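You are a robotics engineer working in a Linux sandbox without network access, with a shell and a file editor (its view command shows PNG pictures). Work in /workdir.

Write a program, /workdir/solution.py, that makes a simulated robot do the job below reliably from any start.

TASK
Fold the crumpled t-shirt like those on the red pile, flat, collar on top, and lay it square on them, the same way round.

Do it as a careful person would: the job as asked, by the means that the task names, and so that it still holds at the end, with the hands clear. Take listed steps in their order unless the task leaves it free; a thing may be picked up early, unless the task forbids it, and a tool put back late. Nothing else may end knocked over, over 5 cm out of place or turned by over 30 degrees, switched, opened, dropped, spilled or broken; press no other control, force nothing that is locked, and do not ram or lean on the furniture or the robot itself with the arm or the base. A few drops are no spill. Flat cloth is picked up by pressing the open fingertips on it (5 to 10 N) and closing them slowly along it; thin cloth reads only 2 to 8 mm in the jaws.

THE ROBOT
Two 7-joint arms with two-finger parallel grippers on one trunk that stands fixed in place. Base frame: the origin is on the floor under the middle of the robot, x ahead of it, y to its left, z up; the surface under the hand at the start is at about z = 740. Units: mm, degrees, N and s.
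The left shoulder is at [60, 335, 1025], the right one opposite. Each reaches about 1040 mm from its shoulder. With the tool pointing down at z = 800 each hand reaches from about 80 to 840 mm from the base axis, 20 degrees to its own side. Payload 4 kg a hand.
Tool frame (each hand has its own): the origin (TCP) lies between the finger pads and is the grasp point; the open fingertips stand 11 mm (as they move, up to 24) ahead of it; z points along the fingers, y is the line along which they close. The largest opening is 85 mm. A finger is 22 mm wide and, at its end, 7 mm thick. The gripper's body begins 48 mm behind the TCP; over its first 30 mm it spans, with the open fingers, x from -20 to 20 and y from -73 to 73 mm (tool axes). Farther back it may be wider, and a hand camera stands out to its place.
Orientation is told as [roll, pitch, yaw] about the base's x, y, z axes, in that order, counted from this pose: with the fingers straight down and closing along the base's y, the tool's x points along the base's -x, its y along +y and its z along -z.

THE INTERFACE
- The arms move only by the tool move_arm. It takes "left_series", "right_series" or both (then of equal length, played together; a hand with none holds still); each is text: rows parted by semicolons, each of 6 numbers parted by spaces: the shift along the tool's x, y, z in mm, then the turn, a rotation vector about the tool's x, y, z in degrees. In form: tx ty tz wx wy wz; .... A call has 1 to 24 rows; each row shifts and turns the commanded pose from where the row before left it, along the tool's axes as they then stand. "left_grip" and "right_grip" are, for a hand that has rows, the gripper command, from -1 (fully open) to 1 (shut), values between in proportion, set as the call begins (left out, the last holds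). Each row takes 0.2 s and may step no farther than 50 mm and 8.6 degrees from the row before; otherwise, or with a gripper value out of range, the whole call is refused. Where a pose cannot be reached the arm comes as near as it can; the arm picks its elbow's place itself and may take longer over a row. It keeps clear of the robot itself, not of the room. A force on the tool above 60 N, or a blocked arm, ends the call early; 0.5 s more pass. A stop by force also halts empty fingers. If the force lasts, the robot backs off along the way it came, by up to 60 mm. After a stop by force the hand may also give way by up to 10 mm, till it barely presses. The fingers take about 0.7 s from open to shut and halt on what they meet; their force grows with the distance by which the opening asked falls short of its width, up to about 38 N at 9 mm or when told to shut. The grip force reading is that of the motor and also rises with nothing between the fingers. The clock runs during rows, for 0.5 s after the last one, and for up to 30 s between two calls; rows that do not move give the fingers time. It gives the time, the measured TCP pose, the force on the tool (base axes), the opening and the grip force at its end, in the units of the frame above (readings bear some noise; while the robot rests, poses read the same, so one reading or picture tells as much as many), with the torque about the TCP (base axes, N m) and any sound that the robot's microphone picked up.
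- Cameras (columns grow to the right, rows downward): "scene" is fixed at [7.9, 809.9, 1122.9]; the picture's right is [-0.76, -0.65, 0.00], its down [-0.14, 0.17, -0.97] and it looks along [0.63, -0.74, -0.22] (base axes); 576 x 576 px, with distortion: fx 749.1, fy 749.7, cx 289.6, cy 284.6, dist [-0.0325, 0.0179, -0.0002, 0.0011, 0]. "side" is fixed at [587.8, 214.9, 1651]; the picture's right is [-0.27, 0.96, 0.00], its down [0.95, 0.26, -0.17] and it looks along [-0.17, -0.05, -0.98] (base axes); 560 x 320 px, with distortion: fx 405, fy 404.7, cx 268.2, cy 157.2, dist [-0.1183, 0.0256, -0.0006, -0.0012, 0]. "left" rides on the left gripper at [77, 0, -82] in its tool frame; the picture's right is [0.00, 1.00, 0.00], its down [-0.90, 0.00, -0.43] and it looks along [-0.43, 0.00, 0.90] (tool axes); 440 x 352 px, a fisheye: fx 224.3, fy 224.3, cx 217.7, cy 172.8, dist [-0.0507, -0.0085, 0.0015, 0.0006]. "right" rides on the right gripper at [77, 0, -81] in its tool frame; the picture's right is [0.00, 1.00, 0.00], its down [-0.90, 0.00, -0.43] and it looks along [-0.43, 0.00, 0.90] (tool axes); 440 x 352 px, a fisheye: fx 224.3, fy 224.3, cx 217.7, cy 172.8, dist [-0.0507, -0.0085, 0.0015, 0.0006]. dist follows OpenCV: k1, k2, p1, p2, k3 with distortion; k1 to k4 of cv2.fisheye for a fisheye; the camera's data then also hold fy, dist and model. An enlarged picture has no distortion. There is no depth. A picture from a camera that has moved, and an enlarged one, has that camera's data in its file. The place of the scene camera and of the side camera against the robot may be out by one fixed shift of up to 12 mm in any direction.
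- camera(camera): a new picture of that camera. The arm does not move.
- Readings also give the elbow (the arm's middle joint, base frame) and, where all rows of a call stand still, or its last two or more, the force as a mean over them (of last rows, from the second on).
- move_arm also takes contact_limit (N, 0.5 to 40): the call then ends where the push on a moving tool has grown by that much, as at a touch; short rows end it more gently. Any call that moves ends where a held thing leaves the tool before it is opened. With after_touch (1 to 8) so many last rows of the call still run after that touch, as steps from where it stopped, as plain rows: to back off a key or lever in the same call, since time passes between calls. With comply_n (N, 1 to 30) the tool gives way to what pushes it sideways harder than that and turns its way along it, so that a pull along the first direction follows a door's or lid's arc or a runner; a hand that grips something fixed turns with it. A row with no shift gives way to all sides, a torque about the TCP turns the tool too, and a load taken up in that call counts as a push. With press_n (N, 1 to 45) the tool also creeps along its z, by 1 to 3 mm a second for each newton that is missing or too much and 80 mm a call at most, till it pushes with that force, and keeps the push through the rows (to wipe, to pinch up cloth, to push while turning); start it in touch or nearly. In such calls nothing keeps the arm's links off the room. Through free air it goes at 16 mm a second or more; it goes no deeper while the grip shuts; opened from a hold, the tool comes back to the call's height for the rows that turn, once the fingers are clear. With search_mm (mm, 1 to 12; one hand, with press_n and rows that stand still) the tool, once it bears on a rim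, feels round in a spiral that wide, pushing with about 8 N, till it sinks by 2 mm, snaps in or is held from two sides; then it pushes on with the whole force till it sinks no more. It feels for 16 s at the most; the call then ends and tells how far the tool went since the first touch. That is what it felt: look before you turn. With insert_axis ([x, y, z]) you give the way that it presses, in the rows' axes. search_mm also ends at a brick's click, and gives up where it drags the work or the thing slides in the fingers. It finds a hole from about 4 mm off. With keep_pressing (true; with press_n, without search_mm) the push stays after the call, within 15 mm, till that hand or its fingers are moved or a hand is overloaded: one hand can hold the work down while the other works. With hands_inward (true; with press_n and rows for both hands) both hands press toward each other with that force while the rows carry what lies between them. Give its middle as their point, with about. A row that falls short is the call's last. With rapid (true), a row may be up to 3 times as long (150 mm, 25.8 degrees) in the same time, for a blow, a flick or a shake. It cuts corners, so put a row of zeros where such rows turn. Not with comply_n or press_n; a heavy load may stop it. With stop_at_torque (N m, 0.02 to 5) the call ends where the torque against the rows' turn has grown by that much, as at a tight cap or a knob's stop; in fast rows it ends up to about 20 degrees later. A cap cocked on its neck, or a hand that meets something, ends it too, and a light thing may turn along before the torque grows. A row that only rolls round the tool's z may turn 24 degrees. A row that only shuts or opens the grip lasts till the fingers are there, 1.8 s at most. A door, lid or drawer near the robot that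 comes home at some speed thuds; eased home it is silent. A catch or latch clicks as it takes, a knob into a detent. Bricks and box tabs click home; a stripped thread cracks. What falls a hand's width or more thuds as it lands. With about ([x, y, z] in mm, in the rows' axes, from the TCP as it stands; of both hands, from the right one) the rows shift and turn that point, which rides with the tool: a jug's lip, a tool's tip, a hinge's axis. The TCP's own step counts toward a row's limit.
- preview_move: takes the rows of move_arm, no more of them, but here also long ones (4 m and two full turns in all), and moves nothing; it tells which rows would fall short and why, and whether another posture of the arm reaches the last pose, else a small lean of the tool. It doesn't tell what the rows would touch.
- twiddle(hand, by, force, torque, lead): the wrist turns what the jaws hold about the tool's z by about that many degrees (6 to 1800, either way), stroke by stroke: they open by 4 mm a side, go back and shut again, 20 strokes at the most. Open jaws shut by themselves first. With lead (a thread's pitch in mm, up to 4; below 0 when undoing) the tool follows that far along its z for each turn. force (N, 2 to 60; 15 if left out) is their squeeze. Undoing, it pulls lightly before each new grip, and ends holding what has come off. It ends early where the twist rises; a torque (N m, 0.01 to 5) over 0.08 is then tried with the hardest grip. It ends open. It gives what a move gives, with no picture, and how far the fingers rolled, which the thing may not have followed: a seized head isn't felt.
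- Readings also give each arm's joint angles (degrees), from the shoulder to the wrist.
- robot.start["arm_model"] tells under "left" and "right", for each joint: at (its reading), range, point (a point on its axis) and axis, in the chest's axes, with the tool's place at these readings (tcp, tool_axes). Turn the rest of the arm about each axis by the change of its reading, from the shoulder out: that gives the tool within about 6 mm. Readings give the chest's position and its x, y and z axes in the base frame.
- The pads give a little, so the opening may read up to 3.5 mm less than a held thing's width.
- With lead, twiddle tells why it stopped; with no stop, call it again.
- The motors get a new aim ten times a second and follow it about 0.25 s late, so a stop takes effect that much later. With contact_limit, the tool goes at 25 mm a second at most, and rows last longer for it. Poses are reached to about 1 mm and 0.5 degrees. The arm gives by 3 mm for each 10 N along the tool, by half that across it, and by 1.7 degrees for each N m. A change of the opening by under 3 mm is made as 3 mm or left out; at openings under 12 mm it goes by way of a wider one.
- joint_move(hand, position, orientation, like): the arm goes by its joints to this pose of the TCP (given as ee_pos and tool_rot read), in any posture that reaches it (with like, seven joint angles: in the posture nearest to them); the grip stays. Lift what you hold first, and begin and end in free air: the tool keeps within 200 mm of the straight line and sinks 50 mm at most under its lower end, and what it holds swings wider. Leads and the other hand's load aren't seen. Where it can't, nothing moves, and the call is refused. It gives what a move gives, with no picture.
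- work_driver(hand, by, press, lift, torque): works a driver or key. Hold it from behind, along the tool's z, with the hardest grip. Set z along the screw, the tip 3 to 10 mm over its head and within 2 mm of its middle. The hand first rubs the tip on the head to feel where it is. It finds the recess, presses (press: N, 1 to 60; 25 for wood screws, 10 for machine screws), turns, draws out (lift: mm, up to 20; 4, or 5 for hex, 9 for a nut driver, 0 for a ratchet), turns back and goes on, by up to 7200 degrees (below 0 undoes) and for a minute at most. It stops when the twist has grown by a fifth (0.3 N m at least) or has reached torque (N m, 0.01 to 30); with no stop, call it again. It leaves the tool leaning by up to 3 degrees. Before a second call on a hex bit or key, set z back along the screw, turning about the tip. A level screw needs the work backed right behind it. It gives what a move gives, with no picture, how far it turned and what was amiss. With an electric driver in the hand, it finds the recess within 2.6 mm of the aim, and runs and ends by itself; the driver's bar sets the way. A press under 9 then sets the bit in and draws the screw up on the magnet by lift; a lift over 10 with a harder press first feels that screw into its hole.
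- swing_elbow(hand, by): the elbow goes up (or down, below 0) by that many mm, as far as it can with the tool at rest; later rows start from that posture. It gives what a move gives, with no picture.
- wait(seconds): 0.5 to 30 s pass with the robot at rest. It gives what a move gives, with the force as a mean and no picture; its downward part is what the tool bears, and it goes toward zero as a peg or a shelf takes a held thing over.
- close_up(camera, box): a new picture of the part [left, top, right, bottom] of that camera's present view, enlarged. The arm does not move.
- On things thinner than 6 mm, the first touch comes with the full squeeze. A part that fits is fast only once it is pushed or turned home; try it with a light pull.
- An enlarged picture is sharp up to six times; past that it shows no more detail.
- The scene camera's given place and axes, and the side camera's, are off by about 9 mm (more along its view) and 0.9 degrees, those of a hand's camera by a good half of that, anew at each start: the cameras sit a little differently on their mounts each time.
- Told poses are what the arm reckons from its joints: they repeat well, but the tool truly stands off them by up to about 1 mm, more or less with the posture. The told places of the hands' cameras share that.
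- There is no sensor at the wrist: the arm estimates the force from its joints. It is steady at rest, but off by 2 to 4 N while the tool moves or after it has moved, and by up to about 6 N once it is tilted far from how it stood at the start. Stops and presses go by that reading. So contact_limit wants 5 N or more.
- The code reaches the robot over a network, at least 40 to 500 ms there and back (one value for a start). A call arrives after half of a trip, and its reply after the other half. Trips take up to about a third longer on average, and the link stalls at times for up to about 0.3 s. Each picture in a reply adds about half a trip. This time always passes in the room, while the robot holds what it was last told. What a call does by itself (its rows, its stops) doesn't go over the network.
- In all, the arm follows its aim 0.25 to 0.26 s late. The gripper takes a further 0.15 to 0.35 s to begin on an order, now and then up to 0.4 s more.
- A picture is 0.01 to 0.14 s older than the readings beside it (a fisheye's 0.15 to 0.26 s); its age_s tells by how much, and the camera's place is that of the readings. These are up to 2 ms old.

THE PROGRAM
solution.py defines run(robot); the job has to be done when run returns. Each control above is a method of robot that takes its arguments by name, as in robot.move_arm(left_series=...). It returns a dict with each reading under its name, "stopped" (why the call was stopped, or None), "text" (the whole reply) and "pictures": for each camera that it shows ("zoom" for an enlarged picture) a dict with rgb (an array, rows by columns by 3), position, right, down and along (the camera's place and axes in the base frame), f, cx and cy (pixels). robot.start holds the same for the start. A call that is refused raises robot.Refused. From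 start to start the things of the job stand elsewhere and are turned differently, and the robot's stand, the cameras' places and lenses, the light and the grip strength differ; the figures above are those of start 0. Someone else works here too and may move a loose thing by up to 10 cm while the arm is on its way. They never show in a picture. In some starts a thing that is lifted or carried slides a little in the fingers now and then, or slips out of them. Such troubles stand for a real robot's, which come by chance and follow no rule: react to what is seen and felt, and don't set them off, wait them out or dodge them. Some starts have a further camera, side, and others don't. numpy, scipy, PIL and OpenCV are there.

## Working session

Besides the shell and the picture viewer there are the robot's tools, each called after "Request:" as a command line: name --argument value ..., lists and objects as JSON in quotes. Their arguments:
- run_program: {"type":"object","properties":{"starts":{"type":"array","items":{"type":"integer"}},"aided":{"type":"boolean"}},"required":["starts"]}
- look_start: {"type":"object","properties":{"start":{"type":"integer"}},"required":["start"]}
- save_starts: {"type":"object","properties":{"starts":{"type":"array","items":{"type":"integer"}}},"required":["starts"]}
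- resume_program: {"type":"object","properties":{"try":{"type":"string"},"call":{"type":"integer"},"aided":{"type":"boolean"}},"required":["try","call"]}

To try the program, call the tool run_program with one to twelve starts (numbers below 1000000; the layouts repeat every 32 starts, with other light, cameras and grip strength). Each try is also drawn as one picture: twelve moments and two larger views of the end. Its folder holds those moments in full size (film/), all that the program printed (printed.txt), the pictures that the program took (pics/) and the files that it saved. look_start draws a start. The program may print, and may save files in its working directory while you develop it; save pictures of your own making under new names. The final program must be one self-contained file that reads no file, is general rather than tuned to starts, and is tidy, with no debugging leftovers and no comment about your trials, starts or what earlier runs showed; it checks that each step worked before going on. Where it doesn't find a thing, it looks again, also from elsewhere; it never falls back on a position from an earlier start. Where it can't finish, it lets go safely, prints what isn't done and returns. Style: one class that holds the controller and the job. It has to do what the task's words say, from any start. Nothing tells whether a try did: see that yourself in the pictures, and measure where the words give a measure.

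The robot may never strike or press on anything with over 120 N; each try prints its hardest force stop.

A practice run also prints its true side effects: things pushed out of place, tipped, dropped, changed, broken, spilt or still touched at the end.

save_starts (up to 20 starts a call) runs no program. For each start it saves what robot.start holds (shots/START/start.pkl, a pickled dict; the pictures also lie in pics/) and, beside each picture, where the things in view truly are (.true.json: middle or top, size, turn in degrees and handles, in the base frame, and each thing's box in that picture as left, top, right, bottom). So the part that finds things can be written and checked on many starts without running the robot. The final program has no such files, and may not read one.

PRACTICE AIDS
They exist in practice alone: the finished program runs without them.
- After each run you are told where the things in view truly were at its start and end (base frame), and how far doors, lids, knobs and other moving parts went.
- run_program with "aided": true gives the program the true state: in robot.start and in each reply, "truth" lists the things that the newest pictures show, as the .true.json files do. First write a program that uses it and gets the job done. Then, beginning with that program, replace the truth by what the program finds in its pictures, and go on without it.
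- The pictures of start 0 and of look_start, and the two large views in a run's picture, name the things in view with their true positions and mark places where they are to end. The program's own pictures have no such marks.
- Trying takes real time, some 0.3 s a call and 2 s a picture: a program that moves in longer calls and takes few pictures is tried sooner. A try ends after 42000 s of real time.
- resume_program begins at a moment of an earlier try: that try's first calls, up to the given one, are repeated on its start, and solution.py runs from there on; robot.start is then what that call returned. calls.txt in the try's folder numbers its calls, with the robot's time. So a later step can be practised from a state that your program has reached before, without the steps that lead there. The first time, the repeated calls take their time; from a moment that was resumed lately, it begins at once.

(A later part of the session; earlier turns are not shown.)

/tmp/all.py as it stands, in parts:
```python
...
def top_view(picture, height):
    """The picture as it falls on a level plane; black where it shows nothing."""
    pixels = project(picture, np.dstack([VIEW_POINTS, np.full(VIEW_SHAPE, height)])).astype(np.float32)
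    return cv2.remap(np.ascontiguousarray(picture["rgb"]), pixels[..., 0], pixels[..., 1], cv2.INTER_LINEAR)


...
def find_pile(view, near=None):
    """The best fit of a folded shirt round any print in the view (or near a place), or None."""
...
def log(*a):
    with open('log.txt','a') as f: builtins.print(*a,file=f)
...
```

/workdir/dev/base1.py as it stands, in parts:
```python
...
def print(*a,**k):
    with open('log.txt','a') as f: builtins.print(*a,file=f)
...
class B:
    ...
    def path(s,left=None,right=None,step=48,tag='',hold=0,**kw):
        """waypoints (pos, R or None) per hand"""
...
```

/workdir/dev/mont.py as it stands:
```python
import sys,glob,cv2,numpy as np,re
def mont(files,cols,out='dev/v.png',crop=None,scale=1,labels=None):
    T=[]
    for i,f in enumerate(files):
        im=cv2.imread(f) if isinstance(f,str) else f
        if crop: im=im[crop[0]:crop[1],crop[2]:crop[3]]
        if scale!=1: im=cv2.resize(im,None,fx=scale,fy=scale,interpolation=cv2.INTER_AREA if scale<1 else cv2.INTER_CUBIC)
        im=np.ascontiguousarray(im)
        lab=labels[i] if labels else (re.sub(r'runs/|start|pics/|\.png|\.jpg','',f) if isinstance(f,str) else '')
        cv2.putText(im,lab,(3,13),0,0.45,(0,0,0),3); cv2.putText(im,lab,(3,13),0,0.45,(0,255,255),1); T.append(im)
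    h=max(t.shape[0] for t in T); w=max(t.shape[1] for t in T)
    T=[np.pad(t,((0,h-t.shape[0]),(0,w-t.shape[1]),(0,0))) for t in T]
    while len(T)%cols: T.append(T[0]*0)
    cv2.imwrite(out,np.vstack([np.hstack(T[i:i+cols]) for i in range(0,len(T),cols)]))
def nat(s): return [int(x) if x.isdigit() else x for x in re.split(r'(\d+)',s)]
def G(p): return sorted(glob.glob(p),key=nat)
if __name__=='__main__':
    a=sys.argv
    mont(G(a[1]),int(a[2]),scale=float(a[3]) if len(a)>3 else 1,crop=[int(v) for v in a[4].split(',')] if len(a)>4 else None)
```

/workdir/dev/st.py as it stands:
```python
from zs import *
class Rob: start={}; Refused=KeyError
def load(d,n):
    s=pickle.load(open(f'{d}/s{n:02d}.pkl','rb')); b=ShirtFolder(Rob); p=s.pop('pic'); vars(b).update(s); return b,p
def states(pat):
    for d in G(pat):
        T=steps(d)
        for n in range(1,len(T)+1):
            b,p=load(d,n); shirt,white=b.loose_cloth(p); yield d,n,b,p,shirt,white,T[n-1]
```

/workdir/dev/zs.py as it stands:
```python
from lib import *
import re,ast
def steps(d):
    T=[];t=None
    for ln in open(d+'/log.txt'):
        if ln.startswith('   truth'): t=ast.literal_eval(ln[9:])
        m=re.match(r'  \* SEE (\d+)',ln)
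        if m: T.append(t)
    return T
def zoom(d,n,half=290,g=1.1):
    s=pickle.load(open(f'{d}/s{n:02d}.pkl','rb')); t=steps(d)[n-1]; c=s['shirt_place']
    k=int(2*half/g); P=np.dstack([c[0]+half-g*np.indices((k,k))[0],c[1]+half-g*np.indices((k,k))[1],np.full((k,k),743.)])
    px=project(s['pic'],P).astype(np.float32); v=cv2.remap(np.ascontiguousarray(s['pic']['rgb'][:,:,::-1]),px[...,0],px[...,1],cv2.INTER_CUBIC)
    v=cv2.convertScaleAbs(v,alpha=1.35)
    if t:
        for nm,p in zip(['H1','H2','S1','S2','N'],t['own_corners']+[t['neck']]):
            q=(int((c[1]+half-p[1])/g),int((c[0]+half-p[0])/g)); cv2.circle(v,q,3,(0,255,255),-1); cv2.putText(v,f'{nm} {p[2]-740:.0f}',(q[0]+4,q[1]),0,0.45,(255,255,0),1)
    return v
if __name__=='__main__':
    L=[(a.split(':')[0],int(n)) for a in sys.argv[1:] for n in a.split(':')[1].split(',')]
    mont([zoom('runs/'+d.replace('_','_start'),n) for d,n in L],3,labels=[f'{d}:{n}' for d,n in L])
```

View /workdir/dev/v.png

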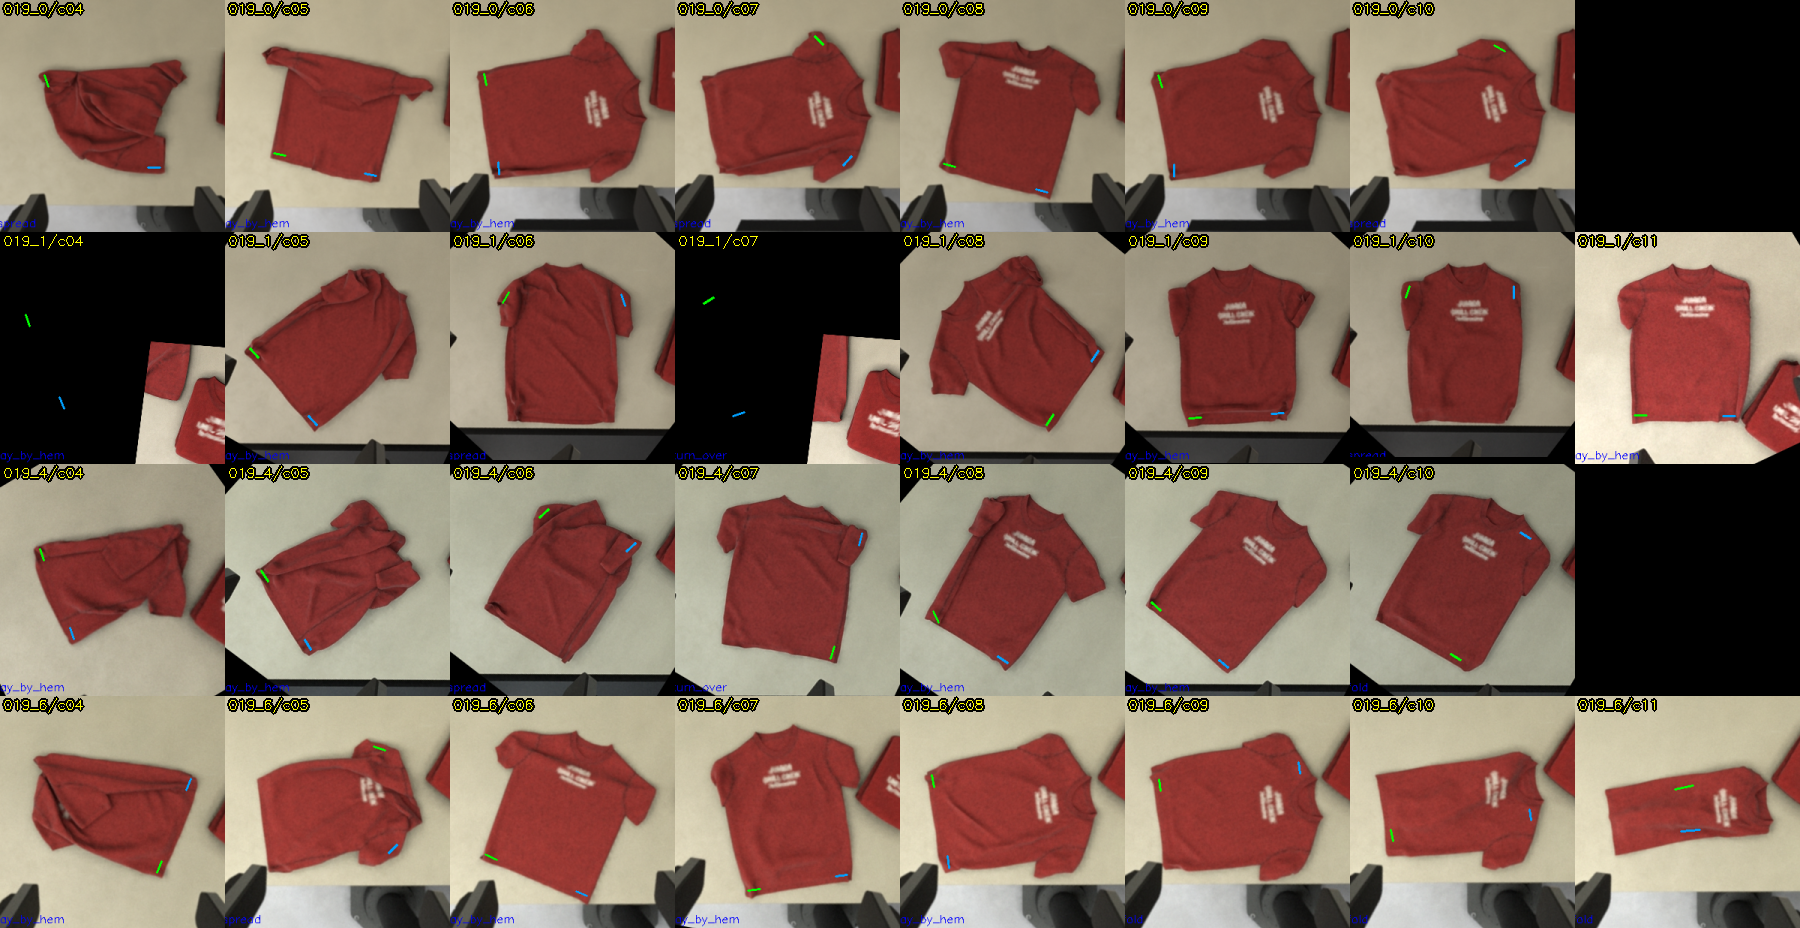

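```bash
cd /workdir; cat dev/lib.py; cat > /tmp/a.py <<'E'
import sys; sys.path.insert(0,'dev')
from st import *
for d in ['runs/019_start1','runs/019_start6']:
    for n in range(1,len(steps(d))+1):
        b,p=load(d,n); fit=find_pile(top_view(p,b.pile_top),b.pile_middle)
        print(d,n,b.pile,b.pile_size,b.edges.ravel(),b.shirt_place, fit and (fit[0],fit[1],round(fit[2],1)))
E
python3 /tmp/a.py; ls runs/019_start1/pics | head -60; grep -E 'spread>move|spread>' runs/019_start{2,3,5}/log.txt | grep -E ' [0-9]+r' | grep -E 'stopped|asked' | cut -c1-330 | head -12
```

```text
import sys,glob,json,pickle,time
sys.path.insert(0,'/workdir/dev')
from mont import mont,G
open('/tmp/all.py','w').write(''.join(open(f).read() for f in sorted(glob.glob('/workdir/dev/src/*.py')))); exec(compile(open('/tmp/all.py').read(),'/tmp/all.py','exec'))
def pic(f):
    p=json.load(open(f[:-4]+'.json')); p['rgb']=cv2.imread(f)[:,:,::-1].copy(); return p
def crop(v,c,h=160):
    c=to_cells(c).astype(int)+300
    return np.ascontiguousarray(np.pad(v,((300,300),(300,300),(0,0)))[c[0]-h:c[0]+h,c[1]-h:c[1]+h])
def draw(v,pts,col=(0,255,0),closed=True):
    cv2.polylines(v,[np.round(to_cells(pts)[:,::-1]*8).astype(np.int32)],closed,col,1,cv2.LINE_AA,3)
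def dot(v,p,col=(0,255,0),r=3): cv2.circle(v,tuple(int(x) for x in to_cells(p)[::-1]),r,col,-1)
runs/019_start1 1 [ 500.2 -398.2  -19.8] [177.3 219.2] [ 182. -796.  956.  694.] [448.2 -48.9] None
runs/019_start1 2 [ 500.2 -398.2  -19.8] [177.3 219.2] [ 182. -796.  956.  694.] [436.3  14.4] None
runs/019_start1 3 [ 500.6 -398.9  -20. ] [177.6 219.2] [ 182. -796.  956.  694.] [650.6 -88.4] (array([ 500.6, -398.9,  -20. ]), array([177.6, 219.2]), np.float64(1.4))
runs/019_start1 4 [ 501.  -399.4  340. ] [177.6 219.1] [ 182. -796.  956.  694.] [608.2 -80.2] (array([ 501. , -399.4,  340. ]), array([177.6, 219.1]), np.float64(1.4))
runs/019_start1 5 [ 501.  -399.4  340. ] [177.6 219.1] [ 182. -796.  956.  694.] [450.6 115.4] None
runs/019_start1 6 [ 501.  -399.4  340. ] [177.6 219.1] [ 182. -796.  956.  694.] [408.4   0.8] None
runs/019_start1 7 [ 500.6 -398.7  339.9] [177.7 219.1] [ 182. -796.  956.  694.] [591.5 -87.4] (array([ 500.6, -398.7,  339.9]), array([177.7, 219.1]), np.float64(1.3))
runs/019_start1 8 [ 500.6 -398.7  339.9] [177.7 219.1] [ 182. -796.  956.  694.] [472.5  22.4] None
runs/019_start1 9 [ 500.6 -398.7  339.9] [177.7 219.1] [ 182. -796.  956.  694.] [415.2   8.2] None
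runs/019_start1 10 [ 500.6 -398.7  339.9] [177.7 219.1] [ 182. -796.  956.  694.] [401.4   4.3] None
runs/019_start1 11 [ 500.6 -398.7  339.9] [177.7 219.1] [ 182. -796.  956.  694.] [575.6 -88.8] None
runs/019_start6 1 [ 744.8 -134.5  328.1] [176.5 218.8] [ 334. -558. 1090.  938.] [617.  194.6] (array([ 742.6, -127.7,  328.1]), array([182.6, 214.7]), np.float64(1.5))
runs/019_start6 2 [ 744.8 -134.5  328.1] [176.5 218.8] [ 334. -558. 1090.  938.] [551.4 353.2] None
runs/019_start6 3 [ 744.8 -134.5  328.1] [176.5 218.8] [ 334. -558. 1090.  938.] [619.7 353. ] None
runs/019_start6 4 [ 744.8 -134.5  328.1] [176.5 218.8] [ 334. -558. 1090.  938.] [670.3 303.9] None
runs/019_start6 5 [ 744.8 -134.5  328.1] [176.5 218.8] [ 334. -558. 1090.  938.] [538.4 284.8] None
runs/019_start6 6 [ 744.8 -134.5  328.1] [176.5 218.8] [ 334. -558. 1090.  938.] [587.4 358.8] None
runs/019_start6 7 [ 744.8 -134.5  328.1] [176.5 218.8] [ 334. -558. 1090.  938.] [585.5 229.1] (array([ 742.7, -123.3,  328.6]), array([180.2, 214.2]), np.float64(2.7))
runs/019_start6 8 [ 744.8 -134.5  328.1] [176.5 218.8] [ 334. -558. 1090.  938.] [536.2 275.8] None
runs/019_start6 9 [ 744.8 -134.5  328.1] [176.5 218.8] [ 334. -558. 1090.  938.] [534.8 274.2] None
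runs/019_start6 10 [ 744.8 -134.5  328.1] [176.5 218.8] [ 334. -558. 1090.  938.] [529.8 267.6] None
runs/019_start6 11 [ 744.8 -134.5  328.1] [176.5 218.8] [ 334. -558. 1090.  938.] [553.9 275.1] None
000_left.json
000_left.png
000_right.json
000_right.png
000_scene.json
000_scene.png
000_side.json
000_side.png
006_left.json
006_left.png
007_right.json
007_right.png
009_right.json
009_right.png
010_zoom.json
010_zoom.png
013_left.json
013_left.png
014_zoom.json
014_zoom.png
016_left.json
016_left.png
017_zoom.json
017_zoom.png
019_left.json
019_left.png
021_zoom.json
021_zoom.png
023_right.json
023_right.png
024_zoom.json
024_zoom.png
027_right.json
027_right.png
028_zoom.json
028_zoom.png
030_right.json
030_right.png
031_zoom.json
031_zoom.png
033_right.json
033_right.png
034_zoom.json
034_zoom.png
037_right.json
037_right.png
038_zoom.json
038_zoom.png
057_left.json
057_left.png
058_zoom.json
058_zoom.png
077_right.json
077_right.png
078_zoom.json
078_zoom.png
080_right.json
080_right.png
081_zoom.json
081_zoom.png
```

```bash
cd /workdir; python3 - <<'E'
import json,glob
for i in range(32):
    T={}
    for f in glob.glob(f'shots/{i}/pics/*.true.json'):
        for t in json.load(open(f))['things']:
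            T[(t['name'][:3],round(t['centre'][2]))]=t
    print(i,[(k[0],t['centre'][:2],t.get('yaw'),t.get('size')) for k,t in sorted(T.items())])
E
cat dev/t.py
```

```text
0 [('fol', [605.0, -18.0], -98.0, [189.0, 229.0, 21.0]), ('fol', [595.0, -15.0], -96.0, [189.0, 229.0, 21.0]), ('red', [618.0, 325.0], None, None)]
1 [('fol', [406.0, -359.0], -112.0, [189.0, 229.0, 21.0]), ('fol', [396.0, -361.0], -109.0, [189.0, 229.0, 21.0]), ('red', [451.0, -53.0], None, None)]
2 [('fol', [646.0, -236.0], -63.0, [189.0, 229.0, 21.0]), ('fol', [640.0, -241.0], -60.0, [189.0, 229.0, 21.0]), ('red', [605.0, 61.0], None, None)]
3 [('fol', [440.0, -24.0], -88.0, [189.0, 229.0, 21.0]), ('fol', [428.0, -31.0], -85.0, [189.0, 229.0, 21.0]), ('red', [489.0, 324.0], None, None)]
4 [('fol', [538.0, -346.0], -125.0, [189.0, 229.0, 21.0]), ('fol', [530.0, -348.0], -123.0, [189.0, 229.0, 21.0]), ('red', [492.0, 9.0], None, None)]
5 [('fol', [609.0, -186.0], -96.0, [189.0, 229.0, 21.0]), ('fol', [599.0, -186.0], -93.0, [189.0, 229.0, 21.0]), ('red', [516.0, 113.0], None, None)]
6 [('fol', [658.0, -73.0], -124.0, [189.0, 229.0, 21.0]), ('fol', [650.0, -76.0], -122.0, [189.0, 229.0, 21.0]), ('red', [619.0, 192.0], None, None)]
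7 [('fol', [627.0, 125.0], -114.0, [189.0, 229.0, 21.0]), ('fol', [617.0, 122.0], -111.0, [189.0, 229.0, 21.0]), ('red', [610.0, 398.0], None, None)]
8 [('fol', [529.0, -334.0], -115.0, [189.0, 229.0, 21.0]), ('fol', [520.0, -338.0], -112.0, [189.0, 229.0, 21.0]), ('red', [578.0, 24.0], None, None)]
9 [('fol', [409.0, 90.0], -120.0, [189.0, 229.0, 21.0]), ('fol', [400.0, 86.0], -117.0, [189.0, 229.0, 21.0]), ('red', [473.0, 390.0], None, None)]
10 [('fol', [497.0, 20.0], -98.0, [189.0, 229.0, 21.0]), ('fol', [487.0, 22.0], -95.0, [189.0, 229.0, 21.0]), ('red', [586.0, 334.0], None, None)]
11 [('fol', [552.0, -436.0], -70.0, [189.0, 229.0, 21.0]), ('fol', [544.0, -444.0], -68.0, [189.0, 229.0, 21.0]), ('red', [455.0, -17.0], None, None)]
12 [('fol', [481.0, -321.0], -93.0, [189.0, 229.0, 21.0]), ('fol', [471.0, -324.0], -90.0, [189.0, 229.0, 21.0]), ('red', [498.0, -101.0], None, None)]
13 [('fol', [416.0, -315.0], -92.0, [189.0, 229.0, 21.0]), ('fol', [406.0, -319.0], -89.0, [189.0, 229.0, 21.0]), ('red', [375.0, 17.0], None, None)]
14 [('fol', [411.0, 111.0], -91.0, [189.0, 229.0, 21.0]), ('fol', [401.0, 106.0], -88.0, [189.0, 229.0, 21.0]), ('red', [479.0, 383.0], None, None)]
15 [('fol', [480.0, 74.0], -75.0, [189.0, 229.0, 21.0]), ('fol', [471.0, 64.0], -72.0, [189.0, 229.0, 21.0]), ('red', [491.0, 344.0], None, None)]
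16 [('fol', [610.0, -443.0], -82.0, [189.0, 229.0, 21.0]), ('fol', [599.0, -455.0], -80.0, [189.0, 229.0, 21.0]), ('red', [535.0, -185.0], None, None)]
17 [('fol', [657.0, -272.0], -63.0, [189.0, 229.0, 21.0]), ('fol', [651.0, -277.0], -61.0, [189.0, 229.0, 21.0]), ('red', [576.0, 70.0], None, None)]
18 [('fol', [429.0, -62.0], -77.0, [189.0, 229.0, 21.0]), ('fol', [419.0, -75.0], -75.0, [189.0, 229.0, 21.0]), ('red', [492.0, 242.0], None, None)]
19 [('fol', [519.0, -307.0], -68.0, [189.0, 229.0, 21.0]), ('fol', [511.0, -313.0], -66.0, [189.0, 229.0, 21.0]), ('red', [514.0, 41.0], None, None)]
20 [('fol', [741.0, -257.0], -121.0, [189.0, 229.0, 21.0]), ('fol', [732.0, -260.0], -118.0, [189.0, 229.0, 21.0]), ('red', [667.0, 45.0], None, None)]
21 [('fol', [551.0, 141.0], -117.0, [189.0, 229.0, 21.0]), ('fol', [542.0, 136.0], -114.0, [189.0, 229.0, 21.0]), ('red', [599.0, 424.0], None, None)]
22 [('fol', [479.0, -361.0], -123.0, [189.0, 229.0, 21.0]), ('fol', [471.0, -364.0], -121.0, [189.0, 229.0, 21.0]), ('red', [497.0, -137.0], None, None)]
23 [('fol', [512.0, -386.0], -73.0, [189.0, 229.0, 21.0]), ('fol', [504.0, -396.0], -70.0, [189.0, 229.0, 21.0]), ('red', [603.0, -99.0], None, None)]
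24 [('fol', [764.0, -231.0], -94.0, [189.0, 229.0, 21.0]), ('fol', [754.0, -232.0], -92.0, [189.0, 229.0, 21.0]), ('red', [657.0, 6.0], None, None)]
25 [('fol', [457.0, -49.0], -57.0, [189.0, 229.0, 21.0]), ('fol', [453.0, -54.0], -54.0, [189.0, 229.0, 21.0]), ('red', [512.0, 260.0], None, None)]
26 [('fol', [497.0, 189.0], -124.0, [189.0, 229.0, 21.0]), ('fol', [489.0, 186.0], -121.0, [189.0, 229.0, 21.0]), ('red', [574.0, 387.0], None, None)]
27 [('fol', [538.0, -57.0], -72.0, [189.0, 229.0, 21.0]), ('fol', [530.0, -66.0], -69.0, [189.0, 229.0, 21.0]), ('red', [588.0, 283.0], None, None)]
28 [('fol', [624.0, -207.0], -83.0, [189.0, 229.0, 21.0]), ('fol', [613.0, -219.0], -80.0, [189.0, 229.0, 21.0]), ('red', [601.0, 170.0], None, None)]
29 [('fol', [705.0, -331.0], -109.0, [189.0, 229.0, 21.0]), ('fol', [696.0, -333.0], -107.0, [189.0, 229.0, 21.0]), ('red', [677.0, -34.0], None, None)]
30 [('fol', [633.0, -315.0], -86.0, [189.0, 229.0, 21.0]), ('fol', [621.0, -324.0], -83.0, [189.0, 229.0, 21.0]), ('red', [549.0, -49.0], None, None)]
31 [('fol', [528.0, -293.0], -86.0, [189.0, 229.0, 21.0]), ('fol', [516.0, -302.0], -83.0, [189.0, 229.0, 21.0]), ('red', [451.0, 38.0], None, None)]
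import sys; sys.path.insert(0,'dev')
from lib import *
E=pickle.load(open('dev/E.pkl','rb'))
class R: start={}
class Sim(ShirtFolder):
    def shared_plan(s,t,g):
        n=len(s.res); r=super().shared_plan(t,g); s.res[n:]=[f'<{r[1]:.1f}>']; return r
    def best_plan(s,t,g):
        r=super().best_plan(t,g); s.res.append(f"{r[1]:.0f}/{r[2]:.1f}"); return r
    def carry(s,plan,*a): s.plan=plan
    def pinch(s,plan,*a): s.plan=plan; raise StopIteration
    def plan_lay(s,*a,**k):
        r=super().plan_lay(*a,**k); s.frame=r[0]; s.span=a[1]; return r
T=[]
for k in [int(a) for a in sys.argv[1:]]:
    b=Sim(R); b.edges,c,a=E[k]; b.pile_size=np.array([180,220.]); b.pile=np.r_[c+110*unit(a),a]
    v=np.full(VIEW_SHAPE+(3,),255,np.uint8); (n,r),(f,l)=b.edges; draw(v,np.array([[n,r],[n,l],[f,l],[f,r]]),(0,0,0)); draw(v,place(b.pile,packet_outline(180,220)),(255,0,0))
    for h in HANDS: dot(v,SHOULDER[h][:2]+[45,0],(0,0,0),5)
    def op(name,fn,col,poly):
        b.res=[]; t0=time.time()
        try: r=fn()
        except StopIteration: r=None
        except Trouble as e: print('   TROUBLE',e); r=None
        (name in('HH','folds','turn') or max(float(x.split('/')[1]) for x in b.res)>2) and print(k,name,b.frame if poly is not None else '',*b.res[-8:],"|",round(time.time()-t0,1),'lean',[int(np.hypot(p[:,4],p[:,5]).max()) for p in b.plan.values()])
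        if poly is None: return r
        P=place(b.frame,poly); draw(v,P,col); b.shirt_place=P.mean(0); return filled(P),P
    hc=np.array(__import__('lay').layouts()[k][1]['centre'][:2]); m=filled(hc+100*unit(np.arange(0,360,30))); b.shirt_place=hc
    m,P=op('strip',lambda:b.draw_out(m,hc+100*unit(-60)),(0,160,0),mirrored([(10,0),(70,300),(10,440)]))
    m,P=op('diag',lambda:b.spread(m,(P[0],P[2])),(0,0,255),np.array([(240,0),(100,300),(-240,0)]))
    m,P=op('SS',lambda:b.spread(m,(P[1],P[2])),(0,190,190),mirrored([(240,0),(153,50),(153,335)]))
    HH=OUTLINE*[1,-1]+[0,428]
    m,P=op('HH',lambda:b.lay_by_hem(m,find_hem(m)),(200,0,200),HH); fr=np.r_[place(b.frame,(0,428)),b.frame[2]+180]
    op('folds',lambda:[b.fold(*p,30) for p in (b.plan_half(fr),b.plan_tuck(fr,1,88,185),b.plan_tuck(fr,-1,88,185))],None,None)
    m,P=op('turn',lambda:b.turn_over(m,fr),(255,140,0),mirrored([(160,0),(200,310)]))
    cv2.putText(v,str(k),(220,60),0,1.5,(0,0,0),2); T.append(v[:,150:950,::-1])
mont(T,3,scale=0.7)
```

```bash
cd /workdir; sed -n '/SEE 2/,/SEE 5/p' runs/019_start5/log.txt | cut -c1-330 | grep -v '^      plan'
```

```text
  * SEE 2 at call 46
  * area 60392.0 hem_lays 0 spreads 0
[  679] #47 t=84.7 pinch>park>travel 6r  L[431,619,1022,30,0,0] F[0.4,1.0,-0.9] w85.2 q[-3,30,59,80,-25,85,31] R[430,-620,1020,-30,0,0] F[-0.1,-0.9,-1.5] w85.2 q[-31,22,11,79,-4,79,12]
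[  681] #48 t=87.5 pinch>pinch>travel 6r  L[428,303,829,-15,0,0] F[-1.2,1.4,-0.8] w32.0 q[34,28,41,118,-27,43,38] R[414,-113,830,-15,0,0] F[1.1,-1.2,0.9] w31.5 q[27,29,-6,108,4,43,-50]
      preview every row is in reach
[  683] #50 t=89.2 spread>pinch>pinch 1r  L[428,301,793,-15,0,0] F[0.1,1.3,-1.4] w32.0 q[31,32,37,120,-31,37,42] R[413,-110,794,-15,0,0] F[-0.1,-1.7,0.0] w31.5 q[28,33,-5,110,5,37,-51]
[  726] #51 t=92.4 pinch>pinch>touch_down 6r stopped in row 6 (left hand): the force on the tool changed by as much as was asked; the c L[429,301,745,-15,0,0] F[-0.9,2.2,2.5] w32.0 q[24,38,28,122,-38,29,48] R[414,-111,744,-15,0,0] F[1.5,-2.8,3.6] w31.5 q[29,39,-4,112,5,29,-52]
[  746] #52 t=93.3 pinch>touch_down>touch_down 1r  L[429,300,744,-15,0,0] F[-2.2,1.3,11.6] w32.5 q[24,38,28,122,-38,29,48]
[  765] #53 t=94.1 pinch>touch_down>touch_down 1r  R[414,-111,743,-15,0,0] F[-1.8,-0.6,13.3] w32.0 q[28,39,-4,112,5,28,-51]
[  918] #54 t=99.8 pinch>pinch>grip 1r  L[429,300,744,-15,0,0] F[-1.4,-1.2,14.3] w3.5 q[25,38,28,122,-38,29,48] R[416,-109,744,-15,0,0] F[1.3,2.1,10.4] w4.5 q[29,39,-4,112,5,28,-51]
[  982] #55 t=102.5 open_out>spread 10r  L[313,380,1092,-13,0,0] F[0.8,-0.4,-2.2] w2.8 q[49,-14,46,102,10,89,9] R[312,-12,1092,-13,0,0] F[0.9,-1.4,-0.4] w2.5 q[43,14,-11,78,2,89,-67]
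[ 1023] #56 t=104.6 open_out>spread 1r  L[310,415,1097,-13,0,0] F[-1.0,-1.6,-1.5] w2.8 q[48,-15,50,100,12,89,14] R[311,-44,1096,-13,0,0] F[-0.2,1.2,-0.8] w2.5 q[40,9,-10,83,1,88,-63]
[ 1100] #57 t=108.2 open_out>spread>lay_down 11r  L[629,406,792,-13,0,0] F[-0.4,1.2,-1.9] w2.8 q[15,54,45,77,-39,64,48] R[630,-36,793,-13,0,0] F[0.1,-0.3,0.4] w2.5 q[26,57,-4,57,4,66,-43]
[ 1196] #58 t=112.4 open_out>spread>lay_down 2r  L[680,405,744,-13,0,0] F[-0.4,0.0,-0.7] w2.8 q[11,63,42,65,-41,66,43] R[680,-34,747,-13,0,0] F[-1.0,-0.6,5.1] w2.0 q[24,68,-4,41,4,71,-40]
[ 1243] #59 t=114.7 spread>lay_down>grip 1r  L[680,405,743,-13,0,0] F[-0.2,0.8,-1.6] w31.5 q[11,63,42,65,-41,66,43] R[680,-34,748,-13,0,0] F[-1.3,-2.7,0.5] w32.0 q[24,68,-4,41,4,71,-40]
[ 1261] #60 t=116.5 open_out>spread>lay_down 2r  L[692,405,811,-13,0,0] F[0.4,0.5,-1.5] w31.5 q[10,60,43,59,-37,74,40] R[693,-36,806,-13,0,0] F[0.4,-3.1,0.9] w32.0 q[24,67,-4,32,3,81,-39]
[ 1263] #61 t=119.3 look>look>travel 8r  L[509,197,1179,-17,18,0] F[-1.2,2.2,-0.8] w85.2 q[59,10,54,73,-11,84,10] R[430,-620,1020,-30,0,0] F[-0.8,-0.7,-0.1] w85.2 q[-35,22,5,79,-2,79,10]
   truth {'centre': [601.0, 166.0, 749.0], 'top_z': 776.0, 'own_corners': [[693.0, 415.0, 742.0], [532.0, 323.0, 742.0], [459.0, 11.0, 746.0], [528.0, 150.0, 767.0]], 'lies_open': 0.62, 'neck': [679.0, -36.0, 762.0]}
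  * SEE 3 at call 63
  * area 90400.0 hem_lays 0 spreads 1
[ 1269] #64 t=124.0 pinch>park>travel 4r  L[431,618,1022,30,0,0] F[-1.0,1.4,-1.3] w85.2 q[0,32,65,80,-28,86,33] R[430,-620,1020,-30,0,0] F[-0.7,-2.0,-1.3] w85.2 q[-35,22,5,78,-2,79,10]
[ 1271] #65 t=127.0 pinch>pinch>travel 6r  L[681,401,830,60,0,0] F[0.3,1.2,-0.5] w32.0 q[16,62,60,61,-50,81,-26] R[479,28,833,-15,0,0] F[0.1,-0.6,0.2] w32.5 q[35,43,-10,79,8,58,-62]
      preview every row is in reach
[ 1273] #67 t=128.7 spread>pinch>pinch 1r  L[682,401,793,60,0,0] F[-0.1,0.3,0.0] w32.0 q[17,65,60,63,-53,78,-25] R[475,30,793,-15,0,0] F[-0.1,-0.6,0.5] w32.5 q[35,46,-10,82,9,52,-63]
[ 1299] #68 t=131.6 pinch>pinch>touch_down 6r  L[683,400,741,60,0,0] F[-0.4,0.9,3.4] w32.0 q[16,68,56,65,-55,72,-23] R[475,31,742,-15,0,0] F[0.4,-2.5,4.7] w32.5 q[36,51,-9,83,10,47,-63]
[ 1336] #69 t=133.0 pinch>pinch>grip 1r  L[684,401,742,60,0,0] F[-0.8,0.6,5.1] w3.2 q[16,68,57,65,-55,72,-23] R[476,31,743,-15,0,0] F[0.2,0.0,5.4] w3.2 q[36,51,-9,84,10,46,-63]
[ 1442] #70 t=137.3 open_out>spread 14r  L[333,433,1096,79,0,0] F[0.6,1.3,-1.3] w3.2 q[71,19,118,97,-16,92,-31] R[262,38,1094,4,0,0] F[-0.5,0.2,-0.4] w3.2 q[47,16,-20,75,5,90,-62]
[ 1493] #71 t=139.9 open_out>spread 1r  L[337,461,1097,79,0,0] F[0.2,-0.2,-1.3] w3.2 q[65,15,113,96,-14,90,-31] R[257,10,1097,4,0,0] F[-0.4,-0.1,0.8] w3.2 q[45,12,-20,80,4,89,-60]
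[ 1571] #72 t=143.6 open_out>spread>lay_down 11r  L[649,398,792,79,0,0] F[-0.2,0.9,-0.3] w3.2 q[20,62,59,72,-52,74,-40] R[573,-34,793,4,0,0] F[-0.1,-0.2,1.0] w3.2 q[24,51,-12,71,11,59,-33]
[ 1651] #73 t=147.0 open_out>spread>lay_down 2r  L[698,389,745,79,0,0] F[-1.8,1.1,1.0] w3.2 q[16,69,57,60,-55,74,-46] R[622,-43,746,4,0,0] F[-0.7,-1.0,2.4] w3.2 q[22,60,-12,62,12,59,-30]
[ 1685] #74 t=148.4 spread>lay_down>grip 1r  L[698,389,745,79,0,0] F[-0.4,0.7,-0.8] w32.0 q[16,69,57,60,-55,74,-46] R[622,-43,745,4,0,1] F[0.9,-0.3,1.7] w32.5 q[22,60,-12,62,11,59,-29]
[ 1706] #75 t=150.2 open_out>spread>lay_down 2r  L[711,385,809,79,0,0] F[0.5,2.0,-0.7] w32.0 q[15,66,59,53,-52,83,-50] R[634,-45,810,4,0,0] F[-0.6,-1.3,1.0] w32.5 q[22,57,-12,55,11,69,-28]
[ 1708] #76 t=152.7 look>look>travel 8r  L[490,208,1180,-16,18,0] F[-0.7,1.7,-0.8] w85.2 q[70,6,64,77,-9,83,9] R[430,-620,1021,-30,0,0] F[0.1,-1.2,0.5] w85.2 q[-38,22,0,79,0,79,9]
   truth {'centre': [572.0, 183.0, 748.0], 'top_z': 774.0, 'own_corners': [[692.0, 411.0, 754.0], [475.0, 239.0, 751.0], [619.0, -65.0, 744.0], [408.0, 312.0, 747.0]], 'lies_open': 0.57, 'neck': [478.0, 60.0, 743.0]}
  * SEE 4 at call 78
  * area 83644.0 hem_lays 0 spreads 2
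[ 1714] #79 t=157.3 pinch>park>travel 4r  L[431,620,1022,30,0,0] F[0.1,2.2,-0.6] w85.2 q[1,33,69,80,-31,87,36] R[430,-620,1020,-30,0,0] F[-1.2,-1.3,0.2] w85.2 q[-38,22,0,79,0,79,8]
[ 1716] #80 t=160.2 pinch>pinch>travel 6r  L[426,300,830,0,0,0] F[-0.2,1.3,-1.9] w32.0 q[46,34,58,118,-38,49,35] R[637,-42,830,-15,0,0] F[-0.9,-0.9,1.2] w32.5 q[23,56,-9,52,7,72,-46]
      preview every row is in reach
[ 1717] #82 t=161.9 spread>pinch>pinch 1r  L[425,300,793,0,0,0] F[-0.9,1.1,-0.4] w32.0 q[42,37,54,122,-45,43,41] R[634,-40,793,-15,0,0] F[-0.5,-1.7,-0.8] w32.5 q[23,58,-8,56,8,67,-46]
[ 1742] #83 t=164.7 pinch>pinch>touch_down 6r  L[424,300,742,0,0,0] F[0.3,-0.5,4.9] w32.5 q[36,43,45,123,-54,37,48] R[636,-39,743,-15,0,0] F[-0.9,-1.0,6.3] w32.5 q[24,61,-8,58,8,61,-46]
[ 1892] #84 t=170.4 pinch>pinch>grip 1r  L[424,300,742,0,0,0] F[0.1,1.1,6.8] w2.5 q[36,42,45,123,-54,36,49] R[636,-38,744,-15,0,0] F[0.9,-2.7,8.3] w5.2 q[24,62,-8,57,8,61,-46]
[ 1988] #85 t=174.5 open_out>spread 13r  L[286,305,1095,-22,0,0] F[-0.9,0.8,-1.1] w2.5 q[69,-20,42,104,13,91,-7] R[349,-66,1092,-37,0,0] F[0.7,0.1,1.5] w4.8 q[35,11,-9,81,2,88,-81]
[ 2026] #86 t=176.8 open_out>spread 1r  L[277,344,1097,-22,0,0] F[1.3,-2.8,-2.3] w2.8 q[67,-25,42,105,16,94,-5] R[356,-106,1097,-37,0,0] F[0.0,2.8,-0.4] w4.8 q[31,8,-7,84,1,88,-75]
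[ 2086] #87 t=180.5 open_out>spread>lay_down 11r  L[592,392,791,-22,0,0] F[0.2,0.4,-0.3] w2.5 q[20,52,48,86,-42,61,60] R[671,-43,793,-37,1,0] F[0.2,0.4,0.6] w4.8 q[24,62,-3,45,3,72,-64]
[ 2150] #88 t=183.8 open_out>spread>lay_down 2r  L[642,397,745,-22,0,0] F[-0.8,-0.4,1.7] w2.5 q[15,60,45,76,-44,62,57] R[717,-33,746,-37,1,1] F[-0.8,0.4,2.2] w4.8 q[24,74,-2,27,3,78,-62]
[ 2172] #89 t=185.1 spread>lay_down>grip 1r  L[642,397,744,-22,0,0] F[0.1,0.8,0.0] w31.5 q[15,60,45,76,-44,62,57] R[718,-33,745,-37,1,1] F[0.5,-0.3,1.7] w31.5 q[24,74,-2,27,3,77,-62]
[ 2185] #90 t=186.9 open_out>spread>lay_down 2r  L[654,400,810,-22,0,0] F[-0.1,0.7,-1.9] w31.5 q[15,56,48,70,-41,70,54] R[728,-30,811,-37,2,4] F[-0.5,-0.7,0.5] w31.5 q[23,69,-3,26,2,80,-62]
[ 2187] #91 t=190.1 look>look>travel 8r  L[511,177,1181,-19,18,0] F[-1.9,1.9,-0.8] w85.2 q[66,13,64,72,-16,85,14] R[430,-620,1018,-30,0,0] F[0.8,0.0,-1.1] w85.2 q[-39,23,-1,79,0,79,8]
   truth {'centre': [605.0, 164.0, 746.0], 'top_z': 767.0, 'own_corners': [[383.0, 289.0, 742.0], [444.0, -23.0, 749.0], [685.0, -41.0, 751.0], [626.0, 408.0, 742.0]], 'lies_open': 0.69, 'neck': [605.0, 156.0, 746.0]}
  * SEE 5 at call 93
```

```bash
cd /workdir; python3 - <<'E'
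import re,glob,numpy as np,ast
for d in sorted(glob.glob('runs/019_start*')):
    out=[];prev=None
    for ln in open(d+'/log.txt'):
        m=re.findall(r'[LR](\[[-\d,]+\]) F(\[[-\d.,]+\]) w([\d.]+)',ln)
        if len(m)==2 and re.search(r'>spread \d+r',ln) or len(m)==2 and re.search(r' spread \d+r',ln):
            L,R=[np.array(ast.literal_eval(x[0])) for x in m]; u=(L-R)[:2]/np.linalg.norm((L-R)[:2]); F=[np.array(ast.literal_eval(x[1]))[:2]@u for x in m]
            out.append(f"{'*' if 'stopped' in ln else ''}{np.linalg.norm((L-R)[:2]):.0f}({F[0]:.0f},{F[1]:.0f})")
    print(d[-7:],*out)
E
```

```text
_start0 386(2,1) 459(-2,4) 288(-0,1) *411(-4,3) 353(2,2) 458(-3,5) 313(0,-1) *380(-2,2)
_start1 328(0,2) *445(-2,3) 307(-1,1) *394(-7,5) 298(-1,1) *409(-3,3) 268(1,1) *324(-3,2)
start10 378(-2,-0) *456(-2,-0) 375(-1,-0) 462(-3,3) 290(-1,3) *410(-5,5) 378(-1,1) 458(-4,2)
start11 318(2,0) *391(-3,1) 313(0,-1) 459(-3,4) 320(1,0) 457(-4,4) 369(1,-1) 460(-1,2) 308(-1,-0) *377(-3,3) 321(-0,-0) *451(-6,5) 277(-1,-1) *407(-0,-1) 364(-0,-0) 454(-6,5)
_start2 363(0,-0) 459(-2,3) 344(-1,0) *434(-4,3) 399(-1,-3) 460(-1,2) 390(-0,-1) 456(-5,4)
_start3 384(-0,-1) 458(-0,2) 334(-1,-0) *414(-5,6) 365(1,-1) *455(-1,3) 395(0,1) 460(-2,1) 382(-1,-1) *454(-5,4)
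_start4 359(1,2) 460(-1,3) 295(1,1) *366(-1,6) 237(1,2) *375(-4,5)
_start5 392(-0,-1) 459(-2,1) 401(1,0) 458(-0,-0) 376(1,-0) 457(-3,3)
_start6 391(1,-2) 461(-2,2) 369(-1,-1) *445(-2,2) 256(0,-2) *410(-3,4)
_start7 392(0,1) 461(-2,3) 370(-1,1) 457(-6,5) 381(1,1) 461(-0,1) 397(1,-0) 459(-2,2)
_start8 335(-2,3) 457(-4,3) 343(-1,1) *408(-5,5) 383(-2,2) 459(-4,4) 385(-1,2) 458(-6,6) 307(-1,0) *378(-1,-0)
_start9 380(3,-1) 461(1,2) 336(3,-0) *450(-2,5) 386(1,-0) 457(-3,4)
```

```bash
cd /workdir; grep -hE '\* tuck|truth' runs/019_start{5,7}/log.txt | cut -c1-330 | sed -n '5,13p;18,40p'; grep -E '\* tuck' runs/019_start{6,9,10}/log.txt | cut -c1-300; sed -n '/SEE 8/,$p' runs/019_start5/log.txt | cut -c1-330
```

```text
   truth {'centre': [605.0, 164.0, 746.0], 'top_z': 767.0, 'own_corners': [[383.0, 289.0, 742.0], [444.0, -23.0, 749.0], [685.0, -41.0, 751.0], [626.0, 408.0, 742.0]], 'lies_open': 0.69, 'neck': [605.0, 156.0, 746.0]}
   truth {'centre': [520.0, 126.0, 745.0], 'top_z': 778.0, 'own_corners': [[268.0, 191.0, 742.0], [361.0, -87.0, 742.0], [662.0, 11.0, 743.0], [553.0, 298.0, 741.0]], 'lies_open': 0.91, 'neck': [711.0, 192.0, 742.0]}
   truth {'centre': [526.0, 130.0, 746.0], 'top_z': 765.0, 'own_corners': [[280.0, 182.0, 746.0], [336.0, -21.0, 742.0], [617.0, 200.0, 741.0], [570.0, 282.0, 741.0]], 'lies_open': 0.73, 'neck': [728.0, 158.0, 742.0]}
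  * tuck [731.2 167.5  18.7] {-1: np.float64(83.14822045545358)} body [ 1.2  1.9  7.5 18.1] print 3420.0 [  2.7 128.1]
   truth {'centre': [527.0, 127.0, 747.0], 'top_z': 764.0, 'own_corners': [[305.0, 80.0, 742.0], [327.0, 6.0, 742.0], [604.0, 218.0, 741.0], [656.0, 131.0, 750.0]], 'lies_open': 0.54, 'neck': [716.0, 190.0, 742.0]}
  * tuck [719.8 195.7  20.4] {-1: np.float64(89.86861877433185), 1: np.float64(92.89274253796707)} body [1.4 2.  3.2 8.4] print 3600.0 [ -1.1 122.4]
   truth {'centre': [581.0, -185.0, 793.0], 'top_z': 820.0, 'own_corners': [[679.0, -145.0, 788.0], [680.0, -262.0, 792.0], [638.0, -171.0, 787.0], [635.0, -206.0, 794.0]], 'lies_open': 0.29, 'neck': [693.0, -199.0, 784.0]}
   truth {'centre': [610.0, 398.0, 766.0], 'top_z': 813.0, 'own_corners': [[627.0, 390.0, 741.0], [598.0, 451.0, 741.0], [580.0, 489.0, 745.0], [669.0, 319.0, 741.0]], 'lies_open': 0.24, 'neck': [620.0, 513.0, 741.0]}
   truth {'centre': [473.0, 358.0, 754.0], 'top_z': 783.0, 'own_corners': [[420.0, 133.0, 749.0], [380.0, 215.0, 744.0], [412.0, 426.0, 756.0], [535.0, 353.0, 741.0]], 'lies_open': 0.42, 'neck': [588.0, 528.0, 742.0]}
   truth {'centre': [546.0, -154.0, 746.0], 'top_z': 778.0, 'own_corners': [[347.0, 35.0, 742.0], [301.0, -270.0, 749.0], [625.0, -339.0, 741.0], [702.0, 11.0, 758.0]], 'lies_open': 0.89, 'neck': [736.0, -193.0, 742.0]}
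   truth {'centre': [546.0, -154.0, 747.0], 'top_z': 768.0, 'own_corners': [[332.0, -61.0, 742.0], [301.0, -245.0, 749.0], [619.0, -336.0, 741.0], [649.0, -115.0, 741.0]], 'lies_open': 0.73, 'neck': [744.0, -164.0, 742.0]}
  * tuck [ 755.5 -161.5   -9.6] {1: np.float64(90.08723814225786)} body [1.4 2.3 3.9 7.2] print 3912.0 [  1.8 125.9]
   truth {'centre': [544.0, -150.0, 748.0], 'top_z': 768.0, 'own_corners': [[327.0, -78.0, 742.0], [321.0, -150.0, 750.0], [661.0, -169.0, 747.0], [641.0, -126.0, 741.0]], 'lies_open': 0.54, 'neck': [734.0, -186.0, 742.0]}
  * tuck [ 746.7 -187.5   -9. ] {1: np.float64(99.2973397047731), -1: np.float64(85.45130228165065)} body [1.  1.6 2.4 7.7] print 4168.0 [  3.9 122.1]
   truth {'centre': [605.0, 128.0, 797.0], 'top_z': 820.0, 'own_corners': [[715.0, 159.0, 792.0], [662.0, 56.0, 790.0], [663.0, 97.0, 799.0], [655.0, 144.0, 799.0]], 'lies_open': 0.3, 'neck': [704.0, 80.0, 784.0]}
runs/019_start6/log.txt:  * tuck [609.1  56.4 -81.4] {1: np.float64(77.15595794253218)} body [ 1.6  2.9  6.8 15.4] print 3712.0 [ -6.7 127.7]
runs/019_start6/log.txt:  * tuck [588.2  52.4 -81.3] {1: np.float64(86.81266390222862), -1: np.float64(89.91101148849559)} body [ 2.4  4.6  6.9 22.5] print 4224.0 [-13.1 127.7]
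runs/019_start9/log.txt:  * tuck [ 653.3 -192.3   -1.3] {1: np.float64(79.94288861472124)} body [1.5 2.9 6.3 9.3] print 3712.0 [  2.3 119.2]
runs/019_start10/log.txt:  * tuck [ 759.7 -269.2  -10.9] {1: np.float64(91.67044469895035)} body [1.4 2.4 4.2 6.6] print 3468.0 [  3.9 123.8]
runs/019_start10/log.txt:  * tuck [ 749.7 -294.   -10.4] {1: np.float64(97.56891547421904), -1: np.float64(83.08740200339373)} body [1.4 2.3 3.8 8.5] print 3652.0 [  5.8 118.9]
  * SEE 8 at call 133
  * tuck [719.8 195.7  20.4] {-1: np.float64(89.86861877433185), 1: np.float64(92.89274253796707)} body [1.4 2.  3.2 8.4] print 3600.0 [ -1.1 122.4]
[ 3017] #134 t=298.6 look>look>travel 6r  L[431,621,1020,30,0,0] F[0.5,1.2,0.0] w85.2 q[-12,25,40,79,-16,81,23] R[555,-196,1180,15,18,0] F[0.0,0.9,-0.2] w84.8 q[-15,19,-48,63,19,86,-12]
      plan ['left', 'right'] 7.2 0.2
      plan ['right', 'left'] 771.1 9.3
[ 3023] #137 t=303.2 pinch>park>travel 4r  L[430,619,1020,30,0,0] F[1.0,1.0,-0.4] w85.2 q[-13,25,40,80,-16,81,23] R[433,-617,1020,-30,0,0] F[0.3,-1.9,0.6] w84.8 q[-56,26,-29,77,12,80,-3]
[ 3025] #138 t=307.1 pinch>pinch>travel 6r  L[488,173,830,104,-1,0] F[-0.4,1.3,-0.5] w50.5 q[52,40,50,103,-38,55,-89] R[526,60,829,-69,0,0] F[0.1,-0.4,0.6] w50.0 q[31,52,-19,64,16,66,-119]
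      preview every row is in reach
[ 3026] #140 t=308.9 fold>pinch>pinch 1r  L[487,173,793,105,-1,0] F[-0.8,1.2,-1.1] w50.5 q[49,43,47,105,-42,50,-87] R[527,65,793,-69,0,0] F[-0.2,-0.9,0.5] w50.0 q[31,55,-19,65,17,62,-120]
[ 3045] #141 t=311.6 pinch>pinch>touch_down 6r  L[488,173,741,105,-2,0] F[-1.2,1.8,4.3] w50.5 q[46,48,42,106,-48,44,-82] R[528,65,742,-70,0,0] F[-0.2,-0.8,6.7] w50.0 q[32,59,-17,67,18,57,-121]
[ 3163] #142 t=317.3 pinch>pinch>grip 1r  L[490,173,744,105,-2,-1] F[-0.3,0.2,8.9] w6.5 q[46,47,42,107,-47,44,-82] R[530,66,745,-70,0,1] F[0.9,-1.1,10.0] w6.8 q[32,58,-17,67,18,56,-121]
[ 3275] #143 t=323.6 fold>lay_down 24r  L[733,-135,963,85,-4,-31] F[-2.8,2.5,-1.2] w5.2 q[55,59,52,40,-37,62,-109] R[723,-252,965,-95,5,9] F[0.6,-0.7,0.5] w6.5 q[5,48,-14,45,18,81,-111]
[ 3338] #144 t=326.5 fold>lay_down 7r  L[565,-124,835,83,-2,-30] F[-2.0,2.6,-2.6] w5.2 q[78,53,50,85,-37,33,-105] R[559,-241,834,-94,2,21] F[-0.5,0.5,0.0] w6.5 q[14,29,-3,113,29,22,-136]
[ 3445] #145 t=330.6 fold>lay_down 2r  L[500,-121,791,79,-1,-38] F[-1.4,1.9,-0.5] w5.2 q[88,54,47,103,-41,10,-105] R[492,-237,791,-94,3,30] F[-0.8,0.1,1.4] w6.5 q[54,36,41,136,30,-13,-150]
[ 3484] #146 t=332.8 fold>lay_down>grip 1r  L[499,-122,790,79,-1,-38] F[-1.9,2.3,-0.9] w24.5 q[88,54,47,102,-41,10,-105] R[492,-236,791,-94,3,30] F[-0.4,1.0,1.4] w24.5 q[54,36,41,136,30,-13,-150]
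[ 3500] #147 t=334.1 fold>lay_down 2r  L[476,-119,845,77,0,-27] F[-1.6,2.3,-1.4] w24.5 q[87,47,52,95,-35,33,-104] R[468,-236,845,-94,2,22] F[0.2,-0.5,0.8] w24.5 q[33,19,14,129,26,15,-140]
[ 3502] #148 t=337.8 look>look>travel 10r  L[429,621,1016,30,0,0] F[-1.6,0.7,-2.3] w85.2 q[-9,27,48,80,-20,82,26] R[556,-198,1179,16,18,0] F[0.6,0.8,0.6] w85.2 q[-24,28,-75,62,35,92,-22]
[ 3505] #151 t=340.6 look>look>travel 6r  L[430,620,1020,30,0,0] F[0.0,0.8,-1.6] w85.2 q[-9,27,48,80,-20,82,26] R[555,-197,1179,85,18,0] F[-0.7,-0.5,-0.1] w85.2 q[-22,44,-91,44,40,110,46]
   truth {'centre': [581.0, -185.0, 793.0], 'top_z': 820.0, 'own_corners': [[679.0, -145.0, 788.0], [680.0, -262.0, 792.0], [638.0, -171.0, 787.0], [635.0, -206.0, 794.0]], 'lies_open': 0.29, 'neck': [693.0, -199.0, 784.0]}
FINAL pile [ 707.3 -191.9  356.4] [176.9 217.9] 778.7114232999114
[ 3508] #154 t=343.9 final>park>travel 6r  L[430,621,1020,30,0,0] F[-0.5,0.3,-1.2] w85.2 q[-8,26,48,80,-19,82,26] R[432,-619,1023,-30,0,0] F[0.3,-1.7,-0.3] w85.2 q[-74,38,-70,76,36,89,-22]
```

```bash
cd /workdir; python3 dev/zs.py 019_5:6,7,8 019_7:7,8,9
```

```text
(no output)
```

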